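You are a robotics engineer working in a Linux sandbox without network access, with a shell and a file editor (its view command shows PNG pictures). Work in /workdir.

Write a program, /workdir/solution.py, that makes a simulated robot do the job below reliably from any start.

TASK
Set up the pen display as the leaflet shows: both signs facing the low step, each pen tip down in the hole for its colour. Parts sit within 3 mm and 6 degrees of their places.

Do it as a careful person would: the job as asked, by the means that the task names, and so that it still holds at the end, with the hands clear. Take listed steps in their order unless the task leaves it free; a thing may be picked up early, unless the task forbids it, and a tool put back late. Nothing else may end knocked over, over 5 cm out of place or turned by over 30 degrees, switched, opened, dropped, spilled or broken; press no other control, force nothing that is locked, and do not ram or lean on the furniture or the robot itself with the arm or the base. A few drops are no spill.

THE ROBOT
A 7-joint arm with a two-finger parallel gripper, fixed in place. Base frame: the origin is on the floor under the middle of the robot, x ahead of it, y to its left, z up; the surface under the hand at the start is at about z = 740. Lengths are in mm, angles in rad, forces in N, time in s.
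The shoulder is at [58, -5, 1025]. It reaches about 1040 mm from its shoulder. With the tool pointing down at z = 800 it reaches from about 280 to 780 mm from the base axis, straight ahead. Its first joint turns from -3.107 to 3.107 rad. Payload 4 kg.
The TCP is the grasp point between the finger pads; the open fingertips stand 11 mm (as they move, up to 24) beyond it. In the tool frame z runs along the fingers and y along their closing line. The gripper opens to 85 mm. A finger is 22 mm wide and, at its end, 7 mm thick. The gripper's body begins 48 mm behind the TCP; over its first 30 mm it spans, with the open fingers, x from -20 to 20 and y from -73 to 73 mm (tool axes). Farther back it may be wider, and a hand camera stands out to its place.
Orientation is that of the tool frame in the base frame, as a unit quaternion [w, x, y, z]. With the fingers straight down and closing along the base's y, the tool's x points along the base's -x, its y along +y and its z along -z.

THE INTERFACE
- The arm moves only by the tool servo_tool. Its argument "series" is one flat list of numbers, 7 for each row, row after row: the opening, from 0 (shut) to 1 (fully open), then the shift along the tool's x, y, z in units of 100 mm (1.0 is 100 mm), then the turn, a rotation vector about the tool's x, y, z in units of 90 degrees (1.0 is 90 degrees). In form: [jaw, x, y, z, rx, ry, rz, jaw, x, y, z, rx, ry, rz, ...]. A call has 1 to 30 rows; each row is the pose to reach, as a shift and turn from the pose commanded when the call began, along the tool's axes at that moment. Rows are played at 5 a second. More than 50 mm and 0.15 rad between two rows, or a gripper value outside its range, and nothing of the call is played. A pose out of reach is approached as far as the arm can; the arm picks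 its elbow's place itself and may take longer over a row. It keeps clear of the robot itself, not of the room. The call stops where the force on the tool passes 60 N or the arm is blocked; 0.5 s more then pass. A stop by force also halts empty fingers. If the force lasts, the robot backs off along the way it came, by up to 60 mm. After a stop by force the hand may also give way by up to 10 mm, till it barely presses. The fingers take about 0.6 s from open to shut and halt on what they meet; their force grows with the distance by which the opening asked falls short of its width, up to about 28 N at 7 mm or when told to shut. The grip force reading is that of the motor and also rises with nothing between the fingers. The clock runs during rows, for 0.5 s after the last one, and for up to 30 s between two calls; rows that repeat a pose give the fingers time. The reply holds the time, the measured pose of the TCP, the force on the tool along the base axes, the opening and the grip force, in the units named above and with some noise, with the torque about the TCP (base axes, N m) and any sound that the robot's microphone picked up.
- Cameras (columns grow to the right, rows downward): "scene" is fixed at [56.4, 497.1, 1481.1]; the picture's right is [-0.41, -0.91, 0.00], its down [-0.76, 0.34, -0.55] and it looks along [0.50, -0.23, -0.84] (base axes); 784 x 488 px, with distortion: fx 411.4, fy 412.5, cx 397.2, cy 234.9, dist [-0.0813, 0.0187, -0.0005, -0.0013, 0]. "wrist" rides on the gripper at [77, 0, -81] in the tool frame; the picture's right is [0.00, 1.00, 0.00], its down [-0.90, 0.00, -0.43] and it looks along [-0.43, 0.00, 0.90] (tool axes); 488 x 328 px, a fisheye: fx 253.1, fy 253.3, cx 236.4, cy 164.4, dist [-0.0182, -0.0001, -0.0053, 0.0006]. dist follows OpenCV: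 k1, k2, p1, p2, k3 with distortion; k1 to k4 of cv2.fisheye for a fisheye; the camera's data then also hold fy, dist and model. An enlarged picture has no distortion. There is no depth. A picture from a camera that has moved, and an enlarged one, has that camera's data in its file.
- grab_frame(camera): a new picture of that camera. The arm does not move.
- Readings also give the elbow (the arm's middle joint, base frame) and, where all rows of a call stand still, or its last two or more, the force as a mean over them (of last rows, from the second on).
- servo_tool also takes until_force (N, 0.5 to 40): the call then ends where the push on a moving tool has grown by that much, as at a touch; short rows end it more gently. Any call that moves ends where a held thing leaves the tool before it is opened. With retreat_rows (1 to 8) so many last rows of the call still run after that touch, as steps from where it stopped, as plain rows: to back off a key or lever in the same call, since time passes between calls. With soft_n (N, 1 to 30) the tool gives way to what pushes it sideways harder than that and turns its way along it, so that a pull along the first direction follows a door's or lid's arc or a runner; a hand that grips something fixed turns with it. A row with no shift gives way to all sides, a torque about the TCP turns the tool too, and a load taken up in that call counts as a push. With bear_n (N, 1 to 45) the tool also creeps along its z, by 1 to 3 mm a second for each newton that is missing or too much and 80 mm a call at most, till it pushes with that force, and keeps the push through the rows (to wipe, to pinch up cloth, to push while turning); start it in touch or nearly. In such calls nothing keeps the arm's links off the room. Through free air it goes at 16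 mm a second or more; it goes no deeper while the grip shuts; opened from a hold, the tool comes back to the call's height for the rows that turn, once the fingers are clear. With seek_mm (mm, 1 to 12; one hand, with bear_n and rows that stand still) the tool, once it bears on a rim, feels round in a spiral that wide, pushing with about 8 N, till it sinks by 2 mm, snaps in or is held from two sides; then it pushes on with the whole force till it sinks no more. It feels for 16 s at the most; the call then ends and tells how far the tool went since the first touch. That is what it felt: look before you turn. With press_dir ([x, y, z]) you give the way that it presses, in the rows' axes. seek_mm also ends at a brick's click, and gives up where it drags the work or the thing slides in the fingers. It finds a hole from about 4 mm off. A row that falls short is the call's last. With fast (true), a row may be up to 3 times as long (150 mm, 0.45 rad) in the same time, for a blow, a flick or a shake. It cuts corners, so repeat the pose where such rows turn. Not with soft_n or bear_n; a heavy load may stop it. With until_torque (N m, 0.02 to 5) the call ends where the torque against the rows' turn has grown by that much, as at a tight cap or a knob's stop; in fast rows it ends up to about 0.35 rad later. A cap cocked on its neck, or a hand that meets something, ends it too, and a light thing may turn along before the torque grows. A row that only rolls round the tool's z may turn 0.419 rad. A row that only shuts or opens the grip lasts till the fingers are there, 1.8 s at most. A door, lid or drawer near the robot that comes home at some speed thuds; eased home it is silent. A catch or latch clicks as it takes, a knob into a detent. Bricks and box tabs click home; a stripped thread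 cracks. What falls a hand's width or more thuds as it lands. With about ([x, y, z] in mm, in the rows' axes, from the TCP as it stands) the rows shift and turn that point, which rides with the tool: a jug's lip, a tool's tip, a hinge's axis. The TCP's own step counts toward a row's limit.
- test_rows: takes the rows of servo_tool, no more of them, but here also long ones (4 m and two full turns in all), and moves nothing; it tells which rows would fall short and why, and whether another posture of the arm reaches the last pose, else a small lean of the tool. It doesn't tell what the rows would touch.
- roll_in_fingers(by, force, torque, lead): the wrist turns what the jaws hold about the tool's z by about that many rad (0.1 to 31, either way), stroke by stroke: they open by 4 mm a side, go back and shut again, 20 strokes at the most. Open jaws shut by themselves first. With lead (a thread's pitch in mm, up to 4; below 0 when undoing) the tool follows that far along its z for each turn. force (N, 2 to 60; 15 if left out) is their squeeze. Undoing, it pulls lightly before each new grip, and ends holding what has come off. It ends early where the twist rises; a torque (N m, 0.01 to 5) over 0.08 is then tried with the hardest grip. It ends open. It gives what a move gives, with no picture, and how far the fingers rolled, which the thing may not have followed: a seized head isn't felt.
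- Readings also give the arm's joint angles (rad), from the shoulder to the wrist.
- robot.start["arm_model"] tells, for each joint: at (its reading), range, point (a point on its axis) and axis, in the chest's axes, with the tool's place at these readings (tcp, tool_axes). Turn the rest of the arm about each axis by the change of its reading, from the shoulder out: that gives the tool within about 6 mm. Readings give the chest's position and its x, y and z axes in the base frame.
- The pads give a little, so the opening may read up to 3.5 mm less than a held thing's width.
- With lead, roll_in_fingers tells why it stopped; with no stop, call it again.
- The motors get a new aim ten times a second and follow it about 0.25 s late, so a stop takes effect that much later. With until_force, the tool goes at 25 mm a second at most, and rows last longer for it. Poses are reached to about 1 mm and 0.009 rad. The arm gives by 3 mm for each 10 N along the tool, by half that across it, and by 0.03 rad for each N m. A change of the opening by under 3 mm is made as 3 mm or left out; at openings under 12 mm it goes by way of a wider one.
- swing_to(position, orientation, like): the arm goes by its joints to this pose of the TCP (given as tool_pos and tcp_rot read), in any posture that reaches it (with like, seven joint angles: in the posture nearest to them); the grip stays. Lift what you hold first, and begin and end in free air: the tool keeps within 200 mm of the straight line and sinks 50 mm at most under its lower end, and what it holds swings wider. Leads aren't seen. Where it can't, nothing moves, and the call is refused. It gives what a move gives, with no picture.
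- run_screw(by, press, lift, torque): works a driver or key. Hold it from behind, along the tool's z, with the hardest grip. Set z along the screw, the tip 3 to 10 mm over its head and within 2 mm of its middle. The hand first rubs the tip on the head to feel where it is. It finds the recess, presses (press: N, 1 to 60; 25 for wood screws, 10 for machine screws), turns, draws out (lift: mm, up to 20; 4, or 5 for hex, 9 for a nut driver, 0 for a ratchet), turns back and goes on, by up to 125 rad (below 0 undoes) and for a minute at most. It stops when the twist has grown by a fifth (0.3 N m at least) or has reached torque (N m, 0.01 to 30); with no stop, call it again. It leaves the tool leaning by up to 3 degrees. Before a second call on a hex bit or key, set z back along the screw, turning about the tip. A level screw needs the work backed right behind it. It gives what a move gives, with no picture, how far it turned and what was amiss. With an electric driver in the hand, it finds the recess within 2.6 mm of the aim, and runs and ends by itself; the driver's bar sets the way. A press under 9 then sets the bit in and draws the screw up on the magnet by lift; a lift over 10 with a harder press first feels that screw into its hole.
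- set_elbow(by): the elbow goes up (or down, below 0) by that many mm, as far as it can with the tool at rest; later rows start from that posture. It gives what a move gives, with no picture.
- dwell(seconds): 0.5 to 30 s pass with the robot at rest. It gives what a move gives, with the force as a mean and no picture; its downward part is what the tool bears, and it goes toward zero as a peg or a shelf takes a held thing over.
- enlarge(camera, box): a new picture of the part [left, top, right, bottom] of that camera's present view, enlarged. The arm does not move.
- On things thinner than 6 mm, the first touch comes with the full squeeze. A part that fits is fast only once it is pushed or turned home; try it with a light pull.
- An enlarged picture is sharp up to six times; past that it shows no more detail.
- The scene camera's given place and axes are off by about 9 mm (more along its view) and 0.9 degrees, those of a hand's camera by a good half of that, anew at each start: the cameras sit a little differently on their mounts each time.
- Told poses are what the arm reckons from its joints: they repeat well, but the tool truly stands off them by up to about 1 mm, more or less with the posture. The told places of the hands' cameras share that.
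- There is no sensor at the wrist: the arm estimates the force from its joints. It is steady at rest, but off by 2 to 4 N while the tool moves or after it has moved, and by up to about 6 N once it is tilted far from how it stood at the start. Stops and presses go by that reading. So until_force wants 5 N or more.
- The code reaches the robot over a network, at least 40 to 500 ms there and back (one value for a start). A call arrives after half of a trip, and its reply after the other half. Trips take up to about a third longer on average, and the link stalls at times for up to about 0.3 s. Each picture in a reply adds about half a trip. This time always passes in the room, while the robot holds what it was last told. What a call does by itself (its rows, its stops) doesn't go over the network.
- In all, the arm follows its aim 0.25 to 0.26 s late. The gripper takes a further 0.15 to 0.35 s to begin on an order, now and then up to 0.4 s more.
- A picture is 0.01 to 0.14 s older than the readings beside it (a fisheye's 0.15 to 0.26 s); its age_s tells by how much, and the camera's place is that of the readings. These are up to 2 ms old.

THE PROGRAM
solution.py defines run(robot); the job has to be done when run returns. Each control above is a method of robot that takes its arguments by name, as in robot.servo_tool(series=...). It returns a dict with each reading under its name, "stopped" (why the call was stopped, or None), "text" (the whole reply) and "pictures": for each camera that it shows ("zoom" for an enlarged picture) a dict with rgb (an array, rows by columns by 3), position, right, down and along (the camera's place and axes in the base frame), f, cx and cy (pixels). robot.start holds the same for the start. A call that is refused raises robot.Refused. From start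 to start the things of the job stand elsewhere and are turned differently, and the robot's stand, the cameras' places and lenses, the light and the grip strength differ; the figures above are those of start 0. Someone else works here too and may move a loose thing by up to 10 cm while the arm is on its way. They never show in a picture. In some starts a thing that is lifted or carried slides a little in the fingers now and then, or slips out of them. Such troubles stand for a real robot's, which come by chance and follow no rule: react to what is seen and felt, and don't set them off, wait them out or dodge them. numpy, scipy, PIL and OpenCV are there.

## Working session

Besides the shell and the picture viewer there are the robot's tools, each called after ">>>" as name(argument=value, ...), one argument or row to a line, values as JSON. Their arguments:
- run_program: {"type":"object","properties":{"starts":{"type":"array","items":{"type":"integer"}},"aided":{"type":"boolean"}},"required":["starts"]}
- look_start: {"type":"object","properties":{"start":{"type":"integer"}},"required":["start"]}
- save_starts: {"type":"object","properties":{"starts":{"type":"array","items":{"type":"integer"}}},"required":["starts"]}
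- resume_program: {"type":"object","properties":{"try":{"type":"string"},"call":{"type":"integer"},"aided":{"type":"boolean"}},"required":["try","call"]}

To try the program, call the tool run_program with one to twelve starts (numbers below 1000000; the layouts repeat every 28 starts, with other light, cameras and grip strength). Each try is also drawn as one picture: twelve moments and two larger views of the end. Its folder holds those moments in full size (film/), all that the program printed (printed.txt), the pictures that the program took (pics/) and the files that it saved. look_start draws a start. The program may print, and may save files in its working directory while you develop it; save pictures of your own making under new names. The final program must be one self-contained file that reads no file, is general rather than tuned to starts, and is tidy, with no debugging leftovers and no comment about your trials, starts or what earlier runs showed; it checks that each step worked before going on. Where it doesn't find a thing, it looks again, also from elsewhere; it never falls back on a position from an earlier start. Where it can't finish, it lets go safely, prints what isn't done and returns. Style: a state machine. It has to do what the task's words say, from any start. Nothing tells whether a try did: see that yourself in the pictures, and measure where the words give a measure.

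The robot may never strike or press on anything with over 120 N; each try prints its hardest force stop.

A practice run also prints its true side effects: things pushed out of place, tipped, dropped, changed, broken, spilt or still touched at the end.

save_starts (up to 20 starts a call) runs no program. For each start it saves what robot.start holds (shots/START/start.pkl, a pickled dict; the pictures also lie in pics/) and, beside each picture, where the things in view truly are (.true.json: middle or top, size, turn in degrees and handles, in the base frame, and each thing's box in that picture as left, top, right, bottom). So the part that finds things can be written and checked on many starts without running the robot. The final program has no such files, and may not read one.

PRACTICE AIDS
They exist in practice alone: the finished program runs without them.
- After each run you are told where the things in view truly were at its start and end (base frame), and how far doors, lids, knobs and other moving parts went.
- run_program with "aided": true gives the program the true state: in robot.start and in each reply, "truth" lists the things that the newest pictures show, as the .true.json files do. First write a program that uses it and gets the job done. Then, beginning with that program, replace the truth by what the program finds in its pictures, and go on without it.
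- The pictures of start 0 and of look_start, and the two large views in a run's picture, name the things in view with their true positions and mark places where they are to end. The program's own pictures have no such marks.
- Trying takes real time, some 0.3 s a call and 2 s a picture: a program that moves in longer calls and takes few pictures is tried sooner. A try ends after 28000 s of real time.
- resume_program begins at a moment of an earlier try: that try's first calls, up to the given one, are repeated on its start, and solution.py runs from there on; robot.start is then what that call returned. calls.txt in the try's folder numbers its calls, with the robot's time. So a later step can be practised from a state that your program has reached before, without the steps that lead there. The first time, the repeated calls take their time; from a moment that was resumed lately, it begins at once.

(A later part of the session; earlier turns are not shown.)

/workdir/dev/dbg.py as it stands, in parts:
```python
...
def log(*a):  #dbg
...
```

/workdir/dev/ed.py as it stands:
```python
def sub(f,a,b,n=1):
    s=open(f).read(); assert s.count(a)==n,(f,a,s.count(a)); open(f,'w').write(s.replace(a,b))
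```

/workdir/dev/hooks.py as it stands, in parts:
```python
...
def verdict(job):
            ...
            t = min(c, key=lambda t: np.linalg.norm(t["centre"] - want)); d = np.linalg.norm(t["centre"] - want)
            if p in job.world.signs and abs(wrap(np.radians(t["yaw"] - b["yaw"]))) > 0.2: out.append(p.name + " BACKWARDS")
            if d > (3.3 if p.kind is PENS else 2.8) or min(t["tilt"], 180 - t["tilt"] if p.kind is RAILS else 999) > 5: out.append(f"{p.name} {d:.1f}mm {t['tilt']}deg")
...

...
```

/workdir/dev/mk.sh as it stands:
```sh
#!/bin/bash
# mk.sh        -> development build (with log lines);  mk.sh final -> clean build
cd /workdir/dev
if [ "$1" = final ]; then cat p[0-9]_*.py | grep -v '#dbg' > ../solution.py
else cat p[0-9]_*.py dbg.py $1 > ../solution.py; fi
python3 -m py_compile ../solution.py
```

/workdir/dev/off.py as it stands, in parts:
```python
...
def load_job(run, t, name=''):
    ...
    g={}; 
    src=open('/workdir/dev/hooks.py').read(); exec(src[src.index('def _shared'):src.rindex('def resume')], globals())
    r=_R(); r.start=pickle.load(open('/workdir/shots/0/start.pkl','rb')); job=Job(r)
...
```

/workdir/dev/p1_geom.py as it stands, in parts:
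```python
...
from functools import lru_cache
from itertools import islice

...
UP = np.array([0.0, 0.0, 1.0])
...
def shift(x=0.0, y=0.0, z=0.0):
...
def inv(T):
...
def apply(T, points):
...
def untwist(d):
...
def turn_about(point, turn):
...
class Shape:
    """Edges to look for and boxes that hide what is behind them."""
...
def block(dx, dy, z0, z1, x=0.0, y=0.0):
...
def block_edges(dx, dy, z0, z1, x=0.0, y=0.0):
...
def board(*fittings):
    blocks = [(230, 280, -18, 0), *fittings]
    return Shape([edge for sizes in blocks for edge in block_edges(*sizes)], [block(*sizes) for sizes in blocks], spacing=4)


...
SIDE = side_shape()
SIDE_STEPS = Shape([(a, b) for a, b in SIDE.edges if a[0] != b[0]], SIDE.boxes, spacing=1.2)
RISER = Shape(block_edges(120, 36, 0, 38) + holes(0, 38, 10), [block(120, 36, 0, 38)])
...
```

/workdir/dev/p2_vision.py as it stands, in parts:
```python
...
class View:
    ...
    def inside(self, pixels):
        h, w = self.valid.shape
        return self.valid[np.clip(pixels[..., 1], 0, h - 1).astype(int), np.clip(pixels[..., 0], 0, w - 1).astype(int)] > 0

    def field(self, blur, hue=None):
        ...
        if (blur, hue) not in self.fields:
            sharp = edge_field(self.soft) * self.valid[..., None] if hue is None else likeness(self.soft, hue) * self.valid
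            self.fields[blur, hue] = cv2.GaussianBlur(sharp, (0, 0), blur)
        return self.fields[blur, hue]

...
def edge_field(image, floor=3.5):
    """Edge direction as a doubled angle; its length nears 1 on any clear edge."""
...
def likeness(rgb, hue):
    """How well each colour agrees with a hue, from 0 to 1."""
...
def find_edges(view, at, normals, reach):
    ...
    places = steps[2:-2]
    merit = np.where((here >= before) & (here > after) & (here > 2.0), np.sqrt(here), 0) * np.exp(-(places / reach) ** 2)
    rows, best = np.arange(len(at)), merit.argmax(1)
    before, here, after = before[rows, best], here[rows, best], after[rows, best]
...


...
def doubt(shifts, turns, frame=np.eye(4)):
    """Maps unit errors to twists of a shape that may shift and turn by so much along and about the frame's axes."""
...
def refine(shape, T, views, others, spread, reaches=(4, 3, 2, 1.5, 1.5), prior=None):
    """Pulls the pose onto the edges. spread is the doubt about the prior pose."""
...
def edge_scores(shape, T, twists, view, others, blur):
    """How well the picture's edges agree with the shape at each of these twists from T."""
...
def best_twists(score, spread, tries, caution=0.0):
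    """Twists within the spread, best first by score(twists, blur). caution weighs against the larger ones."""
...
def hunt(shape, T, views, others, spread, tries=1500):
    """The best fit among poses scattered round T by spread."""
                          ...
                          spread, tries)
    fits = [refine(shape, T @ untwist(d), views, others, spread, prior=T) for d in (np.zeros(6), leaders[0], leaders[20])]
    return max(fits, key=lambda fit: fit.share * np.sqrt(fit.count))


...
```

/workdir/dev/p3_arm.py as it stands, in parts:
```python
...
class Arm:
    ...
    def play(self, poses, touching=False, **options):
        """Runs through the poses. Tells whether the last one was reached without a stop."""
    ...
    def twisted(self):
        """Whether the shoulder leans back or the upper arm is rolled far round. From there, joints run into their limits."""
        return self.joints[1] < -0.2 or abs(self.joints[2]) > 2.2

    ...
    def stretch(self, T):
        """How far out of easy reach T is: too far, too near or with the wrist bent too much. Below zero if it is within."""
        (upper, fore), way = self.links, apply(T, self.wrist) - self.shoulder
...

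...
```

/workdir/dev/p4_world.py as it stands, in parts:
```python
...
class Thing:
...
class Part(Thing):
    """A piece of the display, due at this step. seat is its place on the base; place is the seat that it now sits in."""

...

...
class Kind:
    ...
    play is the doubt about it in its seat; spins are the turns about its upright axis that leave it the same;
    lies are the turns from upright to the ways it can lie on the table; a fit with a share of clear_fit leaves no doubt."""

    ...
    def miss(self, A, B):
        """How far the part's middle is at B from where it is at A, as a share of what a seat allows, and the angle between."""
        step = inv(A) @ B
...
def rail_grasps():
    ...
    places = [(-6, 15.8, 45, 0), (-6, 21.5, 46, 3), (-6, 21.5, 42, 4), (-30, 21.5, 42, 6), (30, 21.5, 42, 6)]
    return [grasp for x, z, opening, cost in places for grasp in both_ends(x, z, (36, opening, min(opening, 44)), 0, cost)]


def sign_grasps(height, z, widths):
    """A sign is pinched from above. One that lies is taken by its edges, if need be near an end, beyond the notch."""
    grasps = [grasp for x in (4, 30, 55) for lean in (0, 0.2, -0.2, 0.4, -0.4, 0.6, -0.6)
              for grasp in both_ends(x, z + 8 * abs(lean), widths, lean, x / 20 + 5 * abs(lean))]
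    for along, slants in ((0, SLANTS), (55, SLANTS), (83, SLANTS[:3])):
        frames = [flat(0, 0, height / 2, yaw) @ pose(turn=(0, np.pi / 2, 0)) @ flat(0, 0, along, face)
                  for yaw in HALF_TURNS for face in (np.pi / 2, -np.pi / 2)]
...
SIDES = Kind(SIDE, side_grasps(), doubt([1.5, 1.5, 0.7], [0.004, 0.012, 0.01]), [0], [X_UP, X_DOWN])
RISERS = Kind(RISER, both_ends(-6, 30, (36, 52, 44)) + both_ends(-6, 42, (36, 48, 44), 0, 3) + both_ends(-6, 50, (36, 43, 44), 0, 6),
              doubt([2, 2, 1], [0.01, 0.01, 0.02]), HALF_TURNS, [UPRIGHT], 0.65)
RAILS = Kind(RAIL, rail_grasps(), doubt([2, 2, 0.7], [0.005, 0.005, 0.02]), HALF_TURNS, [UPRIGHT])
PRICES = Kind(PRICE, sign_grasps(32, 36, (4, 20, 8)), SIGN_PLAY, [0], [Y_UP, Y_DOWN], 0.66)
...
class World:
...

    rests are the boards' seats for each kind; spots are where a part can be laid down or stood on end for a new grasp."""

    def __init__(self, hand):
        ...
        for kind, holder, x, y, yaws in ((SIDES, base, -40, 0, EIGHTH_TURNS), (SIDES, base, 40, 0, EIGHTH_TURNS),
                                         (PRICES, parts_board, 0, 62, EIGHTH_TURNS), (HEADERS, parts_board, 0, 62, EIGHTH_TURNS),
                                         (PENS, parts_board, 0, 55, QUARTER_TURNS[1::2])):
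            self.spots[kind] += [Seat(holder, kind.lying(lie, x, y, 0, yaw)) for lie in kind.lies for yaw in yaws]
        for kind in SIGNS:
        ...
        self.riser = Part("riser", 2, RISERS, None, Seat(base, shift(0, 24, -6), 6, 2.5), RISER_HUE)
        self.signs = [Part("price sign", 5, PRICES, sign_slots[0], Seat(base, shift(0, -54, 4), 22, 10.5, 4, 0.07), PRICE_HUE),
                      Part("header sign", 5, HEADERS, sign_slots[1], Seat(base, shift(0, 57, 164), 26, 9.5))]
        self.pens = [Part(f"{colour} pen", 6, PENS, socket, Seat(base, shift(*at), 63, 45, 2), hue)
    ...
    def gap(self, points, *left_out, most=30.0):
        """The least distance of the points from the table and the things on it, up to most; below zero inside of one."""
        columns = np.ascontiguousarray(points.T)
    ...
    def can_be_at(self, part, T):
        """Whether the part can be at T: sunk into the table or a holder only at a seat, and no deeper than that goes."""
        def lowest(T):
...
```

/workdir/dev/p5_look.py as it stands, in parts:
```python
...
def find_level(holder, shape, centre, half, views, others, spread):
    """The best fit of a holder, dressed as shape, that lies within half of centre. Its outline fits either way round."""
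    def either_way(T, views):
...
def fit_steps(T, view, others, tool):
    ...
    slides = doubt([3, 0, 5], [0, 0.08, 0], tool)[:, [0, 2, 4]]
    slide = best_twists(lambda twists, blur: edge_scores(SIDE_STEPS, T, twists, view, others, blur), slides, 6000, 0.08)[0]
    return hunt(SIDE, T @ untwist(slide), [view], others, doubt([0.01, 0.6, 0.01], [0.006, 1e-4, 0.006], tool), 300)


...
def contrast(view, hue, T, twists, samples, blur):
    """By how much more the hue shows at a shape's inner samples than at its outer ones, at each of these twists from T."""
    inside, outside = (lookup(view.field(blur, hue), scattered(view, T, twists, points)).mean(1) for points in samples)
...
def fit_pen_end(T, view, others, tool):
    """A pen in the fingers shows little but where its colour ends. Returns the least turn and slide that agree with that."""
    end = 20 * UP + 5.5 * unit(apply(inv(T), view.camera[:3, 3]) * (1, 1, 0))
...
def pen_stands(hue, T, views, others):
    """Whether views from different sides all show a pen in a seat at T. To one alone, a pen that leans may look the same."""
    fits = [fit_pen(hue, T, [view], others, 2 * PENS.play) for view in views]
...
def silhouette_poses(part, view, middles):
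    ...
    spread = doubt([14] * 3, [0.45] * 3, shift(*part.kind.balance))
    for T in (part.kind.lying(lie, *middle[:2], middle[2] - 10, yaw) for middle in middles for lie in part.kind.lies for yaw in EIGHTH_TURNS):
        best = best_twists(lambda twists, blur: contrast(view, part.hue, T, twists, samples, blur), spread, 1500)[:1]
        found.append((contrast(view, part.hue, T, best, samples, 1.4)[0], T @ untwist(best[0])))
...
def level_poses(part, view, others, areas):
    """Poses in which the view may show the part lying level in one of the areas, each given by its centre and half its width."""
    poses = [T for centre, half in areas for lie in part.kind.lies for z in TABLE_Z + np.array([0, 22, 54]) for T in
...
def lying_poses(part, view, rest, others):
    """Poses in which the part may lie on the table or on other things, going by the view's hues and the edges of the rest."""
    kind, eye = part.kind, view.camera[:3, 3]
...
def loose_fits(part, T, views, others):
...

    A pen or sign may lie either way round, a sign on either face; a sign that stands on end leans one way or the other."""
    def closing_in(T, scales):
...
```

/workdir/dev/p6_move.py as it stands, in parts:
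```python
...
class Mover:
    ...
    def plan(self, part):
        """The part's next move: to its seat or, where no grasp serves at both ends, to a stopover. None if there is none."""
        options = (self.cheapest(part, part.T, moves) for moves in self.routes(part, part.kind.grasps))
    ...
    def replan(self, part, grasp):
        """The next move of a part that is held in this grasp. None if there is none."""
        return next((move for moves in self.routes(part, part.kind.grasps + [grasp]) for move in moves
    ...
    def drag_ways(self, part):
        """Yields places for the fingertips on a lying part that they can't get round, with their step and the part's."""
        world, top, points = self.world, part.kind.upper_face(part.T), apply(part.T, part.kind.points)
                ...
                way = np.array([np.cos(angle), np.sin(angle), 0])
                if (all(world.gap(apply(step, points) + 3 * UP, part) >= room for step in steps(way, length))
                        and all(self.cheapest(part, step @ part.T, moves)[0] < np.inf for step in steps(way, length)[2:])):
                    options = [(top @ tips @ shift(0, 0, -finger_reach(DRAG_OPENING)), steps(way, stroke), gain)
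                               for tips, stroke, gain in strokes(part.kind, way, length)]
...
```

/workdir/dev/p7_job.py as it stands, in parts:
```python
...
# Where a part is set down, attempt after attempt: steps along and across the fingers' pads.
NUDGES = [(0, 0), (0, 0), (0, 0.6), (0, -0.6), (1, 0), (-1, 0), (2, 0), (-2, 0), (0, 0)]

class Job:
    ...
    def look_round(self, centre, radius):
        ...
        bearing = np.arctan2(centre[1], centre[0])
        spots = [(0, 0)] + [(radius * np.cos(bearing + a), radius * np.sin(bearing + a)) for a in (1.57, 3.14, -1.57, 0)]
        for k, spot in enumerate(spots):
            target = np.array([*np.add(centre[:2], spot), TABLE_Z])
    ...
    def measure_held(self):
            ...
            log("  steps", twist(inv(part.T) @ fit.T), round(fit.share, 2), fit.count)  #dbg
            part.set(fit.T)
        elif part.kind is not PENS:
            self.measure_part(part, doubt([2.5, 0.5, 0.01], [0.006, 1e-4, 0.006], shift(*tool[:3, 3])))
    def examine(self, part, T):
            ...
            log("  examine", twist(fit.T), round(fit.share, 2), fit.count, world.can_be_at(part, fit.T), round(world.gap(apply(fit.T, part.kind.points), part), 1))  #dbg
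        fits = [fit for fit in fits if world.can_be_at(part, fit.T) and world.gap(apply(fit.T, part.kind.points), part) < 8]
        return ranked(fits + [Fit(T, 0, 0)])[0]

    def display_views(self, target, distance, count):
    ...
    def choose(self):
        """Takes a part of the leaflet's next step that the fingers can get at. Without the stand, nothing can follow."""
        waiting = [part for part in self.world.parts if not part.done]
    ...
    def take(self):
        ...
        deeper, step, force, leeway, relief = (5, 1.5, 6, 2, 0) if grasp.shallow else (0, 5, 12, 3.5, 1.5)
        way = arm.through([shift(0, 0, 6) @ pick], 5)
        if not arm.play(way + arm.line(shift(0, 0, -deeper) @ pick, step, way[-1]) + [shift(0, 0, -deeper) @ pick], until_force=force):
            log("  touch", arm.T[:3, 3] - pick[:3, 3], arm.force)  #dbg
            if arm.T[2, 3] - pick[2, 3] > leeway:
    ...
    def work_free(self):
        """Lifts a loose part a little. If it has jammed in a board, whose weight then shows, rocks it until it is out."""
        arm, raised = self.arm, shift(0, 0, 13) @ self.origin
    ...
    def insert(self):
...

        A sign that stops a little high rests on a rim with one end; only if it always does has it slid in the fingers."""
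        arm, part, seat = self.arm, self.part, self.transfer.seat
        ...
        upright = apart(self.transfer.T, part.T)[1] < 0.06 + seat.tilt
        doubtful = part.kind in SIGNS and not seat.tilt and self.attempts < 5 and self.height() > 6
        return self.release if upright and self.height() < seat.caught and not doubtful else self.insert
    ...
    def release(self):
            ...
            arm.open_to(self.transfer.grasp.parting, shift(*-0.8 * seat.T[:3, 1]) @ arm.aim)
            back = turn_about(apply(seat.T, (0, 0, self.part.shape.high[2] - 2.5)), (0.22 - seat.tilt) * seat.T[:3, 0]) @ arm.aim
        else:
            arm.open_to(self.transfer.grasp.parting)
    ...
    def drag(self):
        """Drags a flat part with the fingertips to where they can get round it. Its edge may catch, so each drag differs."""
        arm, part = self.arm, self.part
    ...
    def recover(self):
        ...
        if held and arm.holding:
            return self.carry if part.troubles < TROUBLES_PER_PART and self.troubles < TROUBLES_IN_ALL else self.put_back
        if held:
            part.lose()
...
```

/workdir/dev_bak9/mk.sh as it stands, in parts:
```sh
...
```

```bash
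cd /workdir/dev; cat > clean1.py <<'EOF'
from ed import sub
f="p1_geom.py"
sub(f,'''    return Shape([edge for sizes in blocks for edge in block_edges(*sizes)], [block(*sizes) for sizes in blocks], spacing=4)
''','''    edges = [edge for sizes in blocks for edge in block_edges(*sizes)]
    return Shape(edges, [block(*sizes) for sizes in blocks], spacing=4)
''')
f="p2_vision.py"
sub(f,'''        return self.valid[np.clip(pixels[..., 1], 0, h - 1).astype(int), np.clip(pixels[..., 0], 0, w - 1).astype(int)] > 0
''','''        cells = np.clip(pixels, 0, (w - 1, h - 1)).astype(int)
        return self.valid[cells[..., 1], cells[..., 0]] > 0
''')
sub(f,'''            sharp = edge_field(self.soft) * self.valid[..., None] if hue is None else likeness(self.soft, hue) * self.valid
''','''            if hue is None:
                sharp = edge_field(self.soft) * self.valid[..., None]
            else:
                sharp = likeness(self.soft, hue) * self.valid
''')
sub(f,'''    merit = np.where((here >= before) & (here > after) & (here > 2.0), np.sqrt(here), 0) * np.exp(-(places / reach) ** 2)
''','''    peaks = (here >= before) & (here > after) & (here > 2.0)
    merit = np.where(peaks, np.sqrt(here), 0) * np.exp(-(places / reach) ** 2)
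''')
sub(f,'''    fits = [refine(shape, T @ untwist(d), views, others, spread, prior=T) for d in (np.zeros(6), leaders[0], leaders[20])]
''','''    starts = (T, T @ untwist(leaders[0]), T @ untwist(leaders[20]))
    fits = [refine(shape, start, views, others, spread, prior=T) for start in starts]
''')
f="p3_arm.py"
sub(f,"Whether the shoulder leans back or the upper arm is rolled far round. From there, joints run into their limits.",
      "Whether the shoulder leans back or the upper arm is rolled far round, so that joints near their limits.")
sub(f,"How far out of easy reach T is: too far, too near or with the wrist bent too much. Below zero if it is within.",
      "How far out of easy reach T is (too far, too near, or the wrist bent too much); below zero within it.")
f="p4_world.py"
sub(f,"A piece of the display, due at this step. seat is its place on the base; place is the seat that it now sits in.",
      "A piece of the display, due at this step. seat is its seat on the base, place the one that it now sits in.")
sub(f,'''lies are the turns from upright to the ways it can lie on the table; a fit with a share of clear_fit leaves no doubt."""''',
      '''lies are the turns from upright to the ways it can lie; a fit with a share of clear_fit leaves no doubt."""''')
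sub(f,"How far the part's middle is at B from where it is at A, as a share of what a seat allows, and the angle between.",
      "How far the part's middle moves from A to B, as a share of what a seat allows, and how far it turns.")
sub(f,'''    return [grasp for x, z, opening, cost in places for grasp in both_ends(x, z, (36, opening, min(opening, 44)), 0, cost)]
''','''    return [grasp for x, z, opening, cost in places
            for grasp in both_ends(x, z, (36, opening, min(opening, 44)), 0, cost)]


def riser_grasps():
    """Best is the deep grasp; the others need less room."""
    return [grasp for z, opening, cost in ((30, 52, 0), (42, 48, 3), (50, 43, 6))
            for grasp in both_ends(-6, z, (36, opening, 44), 0, cost)]
''')
sub(f,'''RISERS = Kind(RISER, both_ends(-6, 30, (36, 52, 44)) + both_ends(-6, 42, (36, 48, 44), 0, 3) + both_ends(-6, 50, (36, 43, 44), 0, 6),
              doubt([2, 2, 1], [0.01, 0.01, 0.02]), HALF_TURNS, [UPRIGHT], 0.65)
''','''RISERS = Kind(RISER, riser_grasps(), doubt([2, 2, 1], [0.01, 0.01, 0.02]), HALF_TURNS, [UPRIGHT], 0.65)
''')
sub(f,"rests are the boards' seats for each kind; spots are where a part can be laid down or stood on end for a new grasp.",
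      "rests are the boards' seats for each kind; at spots a part can be laid down or stood on end for a new grasp.")
sub(f,'''                                         (PRICES, parts_board, 0, 62, EIGHTH_TURNS), (HEADERS, parts_board, 0, 62, EIGHTH_TURNS),
''','''                                         (PRICES, parts_board, 0, 62, EIGHTH_TURNS),
                                         (HEADERS, parts_board, 0, 62, EIGHTH_TURNS),
''')
sub(f,'''        self.signs = [Part("price sign", 5, PRICES, sign_slots[0], Seat(base, shift(0, -54, 4), 22, 10.5, 4, 0.07), PRICE_HUE),
''','''        price_seat = Seat(base, shift(0, -54, 4), 22, 10.5, drop=4, tilt=0.07)
        self.signs = [Part("price sign", 5, PRICES, sign_slots[0], price_seat, PRICE_HUE),
''')
sub(f,"The least distance of the points from the table and the things on it, up to most; below zero inside of one.",
      "The points' least distance from the table and the things on it, up to most; below zero inside of one.")
sub(f,"Whether the part can be at T: sunk into the table or a holder only at a seat, and no deeper than that goes.",
      "Whether the part can be at T: sunk into a holder only at a seat, and no deeper than that goes.")
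f="p5_look.py"
sub(f,"The best fit of a holder, dressed as shape, that lies within half of centre. Its outline fits either way round.",
      "The best fit of a holder, dressed as shape, within half of centre. Its outline fits either way round.")
sub(f,'''    slide = best_twists(lambda twists, blur: edge_scores(SIDE_STEPS, T, twists, view, others, blur), slides, 6000, 0.08)[0]
    return hunt(SIDE, T @ untwist(slide), [view], others, doubt([0.01, 0.6, 0.01], [0.006, 1e-4, 0.006], tool), 300)
''','''    leans = doubt([0.01, 0.6, 0.01], [0.006, 1e-4, 0.006], tool)
    best = best_twists(lambda twists, blur: edge_scores(SIDE_STEPS, T, twists, view, others, blur), slides, 6000, 0.08)
    return hunt(SIDE, T @ untwist(best[0]), [view], others, leans, 300)
''')
sub(f,"By how much more the hue shows at a shape's inner samples than at its outer ones, at each of these twists from T.",
      "How much more the hue shows at a shape's inner samples than at its outer ones, at each twist from T.")
sub(f,"A pen in the fingers shows little but where its colour ends. Returns the least turn and slide that agree with that.",
      "A pen in the fingers shows little but where its colour ends. Returns the nearest pose that agrees with that.")
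sub(f,"Whether views from different sides all show a pen in a seat at T. To one alone, a pen that leans may look the same.",
      "Whether views from different sides all show a pen standing at T. To one alone, a leaning pen may look so too.")
sub(f,'''    for T in (part.kind.lying(lie, *middle[:2], middle[2] - 10, yaw) for middle in middles for lie in part.kind.lies for yaw in EIGHTH_TURNS):
''','''    for middle, lie, yaw in product(middles, part.kind.lies, EIGHTH_TURNS):
        T = part.kind.lying(lie, *middle[:2], middle[2] - 10, yaw)
''')
sub("p1_geom.py","from itertools import islice","from itertools import islice, product")
sub(f,"Poses in which the view may show the part lying level in one of the areas, each given by its centre and half its width.",
      "Poses in which the view may show the part lying level in one of the areas, each a centre and a half width.")
sub(f,"Poses in which the part may lie on the table or on other things, going by the view's hues and the edges of the rest.",
      "Poses in which the part may lie loose, going by the view's hues and the edges that nothing else explains.")
sub(f,"A pen or sign may lie either way round, a sign on either face; a sign that stands on end leans one way or the other.",
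      "A pen or sign may lie either way round, a sign on either face; a sign on end leans one way or the other.")
f="p6_move.py"
sub(f,"The part's next move: to its seat or, where no grasp serves at both ends, to a stopover. None if there is none.",
      "The part's next move, if any: to its seat or, where no grasp serves at both ends, to a stopover.")
sub(f,'"""The next move of a part that is held in this grasp. None if there is none."""','"""The next move, if any, of a part that is held in this grasp."""')
sub(f,"Yields places for the fingertips on a lying part that they can't get round, with their step and the part's.",
      "Yields places for the fingertips on a part that they can't get round, with their step and the part's.")
sub(f,'''                if (all(world.gap(apply(step, points) + 3 * UP, part) >= room for step in steps(way, length))
                        and all(self.cheapest(part, step @ part.T, moves)[0] < np.inf for step in steps(way, length)[2:])):
''','''                slide = steps(way, length)
                if (all(world.gap(apply(step, points) + 3 * UP, part) >= room for step in slide)
                        and all(self.cheapest(part, step @ part.T, moves)[0] < np.inf for step in slide[2:])):
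''')
f="p7_job.py"
sub(f,'''        spots = [(0, 0)] + [(radius * np.cos(bearing + a), radius * np.sin(bearing + a)) for a in (1.57, 3.14, -1.57, 0)]
''','''        spots = [(0, 0)] + [(radius * np.cos(a), radius * np.sin(a)) for a in bearing + np.roll(QUARTER_TURNS, -1)]
''')
sub(f,'''        fits = [fit for fit in fits if world.can_be_at(part, fit.T) and world.gap(apply(fit.T, part.kind.points), part) < 8]
''','''        fits = [fit for fit in fits
                if world.can_be_at(part, fit.T) and world.gap(apply(fit.T, part.kind.points), part) < 8]
''')
sub(f,"Takes a part of the leaflet's next step that the fingers can get at. Without the stand, nothing can follow.",
      "Picks a part of the leaflet's next step that the fingers can get at. Without the stand, nothing follows.")
sub(f,'''        way = arm.through([shift(0, 0, 6) @ pick], 5)
        if not arm.play(way + arm.line(shift(0, 0, -deeper) @ pick, step, way[-1]) + [shift(0, 0, -deeper) @ pick], until_force=force):
''','''        way, lowest = arm.through([shift(0, 0, 6) @ pick], 5), shift(0, 0, -deeper) @ pick
        if not arm.play(way + arm.line(lowest, step, way[-1]) + [lowest], until_force=force):
''')
sub(f,"Lifts a loose part a little. If it has jammed in a board, whose weight then shows, rocks it until it is out.",
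      "Lifts a loose part a little. If it has jammed in a board, whose weight then shows, rocks it free.")
sub(f,"A sign that stops a little high rests on a rim with one end; only if it always does has it slid in the fingers.",
      "A sign that stops a little high has one end on a rim; if it does so every time, it has slid in the fingers.")
sub(f,'''        way = [self.hand_for(seat.sink - 20, aside), self.hand_for(seat.sink - 32), self.hand_for(seat.drop)] if pointed \\
            else [self.hand_for(seat.drop, aside)]
''','''        if pointed:
            way = [self.hand_for(seat.sink - 20, aside), self.hand_for(seat.sink - 32), self.hand_for(seat.drop)]
        else:
            way = [self.hand_for(seat.drop, aside)]
''')
sub(f,'''            back = turn_about(apply(seat.T, (0, 0, self.part.shape.high[2] - 2.5)), (0.22 - seat.tilt) * seat.T[:3, 0]) @ arm.aim
''','''            top = apply(seat.T, (0, 0, self.part.shape.high[2] - 2.5))
            back = turn_about(top, (0.22 - seat.tilt) * seat.T[:3, 0]) @ arm.aim
''')
sub(f,"Drags a flat part with the fingertips to where they can get round it. Its edge may catch, so each drag differs.",
      "Drags a part with the fingertips to where they can get round it. It may catch, so each drag differs.")
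sub(f,'''            return self.carry if part.troubles < TROUBLES_PER_PART and self.troubles < TROUBLES_IN_ALL else self.put_back
''','''            hopeful = part.troubles < TROUBLES_PER_PART and self.troubles < TROUBLES_IN_ALL
            return self.carry if hopeful else self.put_back
''')
# nudges and guard
sub(f,"NUDGES = [(0, 0), (0, 0), (0, 0.6), (0, -0.6), (1, 0), (-1, 0), (2, 0), (-2, 0), (0, 0)]",
      "NUDGES = [(0, 0), (0, 0), (0.5, 0), (-0.5, 0), (0, 0.6), (0, -0.6), (1, 0), (-1, 0), (2, 0), (-2, 0), (0, 0)]")
sub(f,"self.attempts < 5 and","self.attempts < 7 and")
sub(f,'''            part.set(fit.T)
        elif part.kind is not PENS:''','''            if self.world.can_be_at(part, fit.T):
                part.set(fit.T)
        elif part.kind is not PENS:''')
EOF
python3 clean1.py && for f in p[0-9]_*.py; do awk -v f=$f 'length > 120 && $0 !~ /#dbg/ {print f":"FNR": "$0}' $f; done; ./mk.sh final; python3 -m pyflakes ../solution.py 2>&1 | head; wc ../solution.py
```

```text
python3.13: No module named pyflakes
 2003 12722 99456 ../solution.py
```

```bash
cd /workdir/dev; cat > unused.py <<'EOF'
import ast, re, collections
src=open("/workdir/solution.py").read(); tree=ast.parse(src)
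loads=collections.Counter()
for n in ast.walk(tree):
    if isinstance(n,ast.Name) and isinstance(n.ctx,ast.Load): loads[n.id]+=1
    if isinstance(n,ast.Attribute) and isinstance(n.ctx,ast.Load): loads[n.attr]+=1
for n in ast.walk(tree):
    if isinstance(n,(ast.FunctionDef,ast.ClassDef)) and not loads[n.name] and not n.name.startswith("__"): print("def",n.name)
    if isinstance(n,ast.Attribute) and isinstance(n.ctx,ast.Store) and not loads[n.attr]: print("attr",n.attr,n.lineno)
    if isinstance(n,(ast.Import,ast.ImportFrom)):
        for a in n.names:
            if not loads[a.asname or a.name]: print("import",a.name)
for n in tree.body:
    if isinstance(n,ast.Assign):
        for t in ast.walk(n):
            if isinstance(t,ast.Name) and isinstance(t.ctx,ast.Store) and not loads[t.id]: print("const",t.id)
for fn in ast.walk(tree):
    if isinstance(fn,ast.FunctionDef):
        l={n.id for n in ast.walk(fn) if isinstance(n,ast.Name) and isinstance(n.ctx,ast.Load)}
        s={n.id for n in ast.walk(fn) if isinstance(n,ast.Name) and isinstance(n.ctx,ast.Store)}|{a.arg for a in fn.args.args}
        for k in s-l-{"_","self"}: print("local",fn.name,k)
import builtins
defined={n.name for n in ast.walk(tree) if isinstance(n,(ast.FunctionDef,ast.ClassDef))}|{n.id for n in ast.walk(tree) if isinstance(n,ast.Name) and isinstance(n.ctx,ast.Store)}|{a.arg for n in ast.walk(tree) if isinstance(n,ast.arguments) for a in n.args+[x for x in (n.vararg,n.kwarg) if x]}|{a.asname or a.name for n in ast.walk(tree) if isinstance(n,(ast.Import,ast.ImportFrom)) for a in n.names}|{n.name for n in ast.walk(tree) if isinstance(n,ast.ExceptHandler)}
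print("undefined",{n.id for n in ast.walk(tree) if isinstance(n,ast.Name)}-defined-set(dir(builtins)))
EOF
python3 unused.py; grep -n -E "^\s*$" -c ../solution.py; python3 - <<'EOF'
import re
s=open("/workdir/solution.py").read()
print([s[:m.start()].count("\n") for m in re.finditer(r"\n\n\n\n",s)])
for m in re.finditer(r"# -{20,}.*",s): print(repr(s[m.start()-4:m.end()+3]))
EOF
```

```text
undefined set()
373
[710]
')\n\n\n# ---------------------------------------------------------------- poses\n\nd'
')\n\n\n# ---------------------------------------------------------------- shapes\n\nc'
']\n\n\n# ---------------------------------------------------------------- vision\n\nc'
's\n\n\n# ---------------------------------------------------------------- arm and cameras\n\nc'
'\n\n\n\n# ---------------------------------------------------------------- the things on the table\n\nc'
't\n\n\n# ---------------------------------------------------------------- finding things\n\nR'
'0\n\n\n# ---------------------------------------------------------------- moving among the things\n\nD'
']\n\n\n# ---------------------------------------------------------------- the job\n\nT'
```

```bash
cd /workdir/dev; python3 - <<'EOF'
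from ed import sub
s=open("p3_arm.py").read().rstrip("\n")+"\n"; open("p3_arm.py","w").write(s)
sub("hooks.py",'''            if p in job.world.signs and abs''','''            log("  END", p.name, (inv(B)[:3, :3] @ (t["centre"] - want)).round(1), round(d, 1), t["tilt"])
            if p in job.world.signs and abs''')
EOF
./mk.sh; cat mode.txt
```

```text
faults
```

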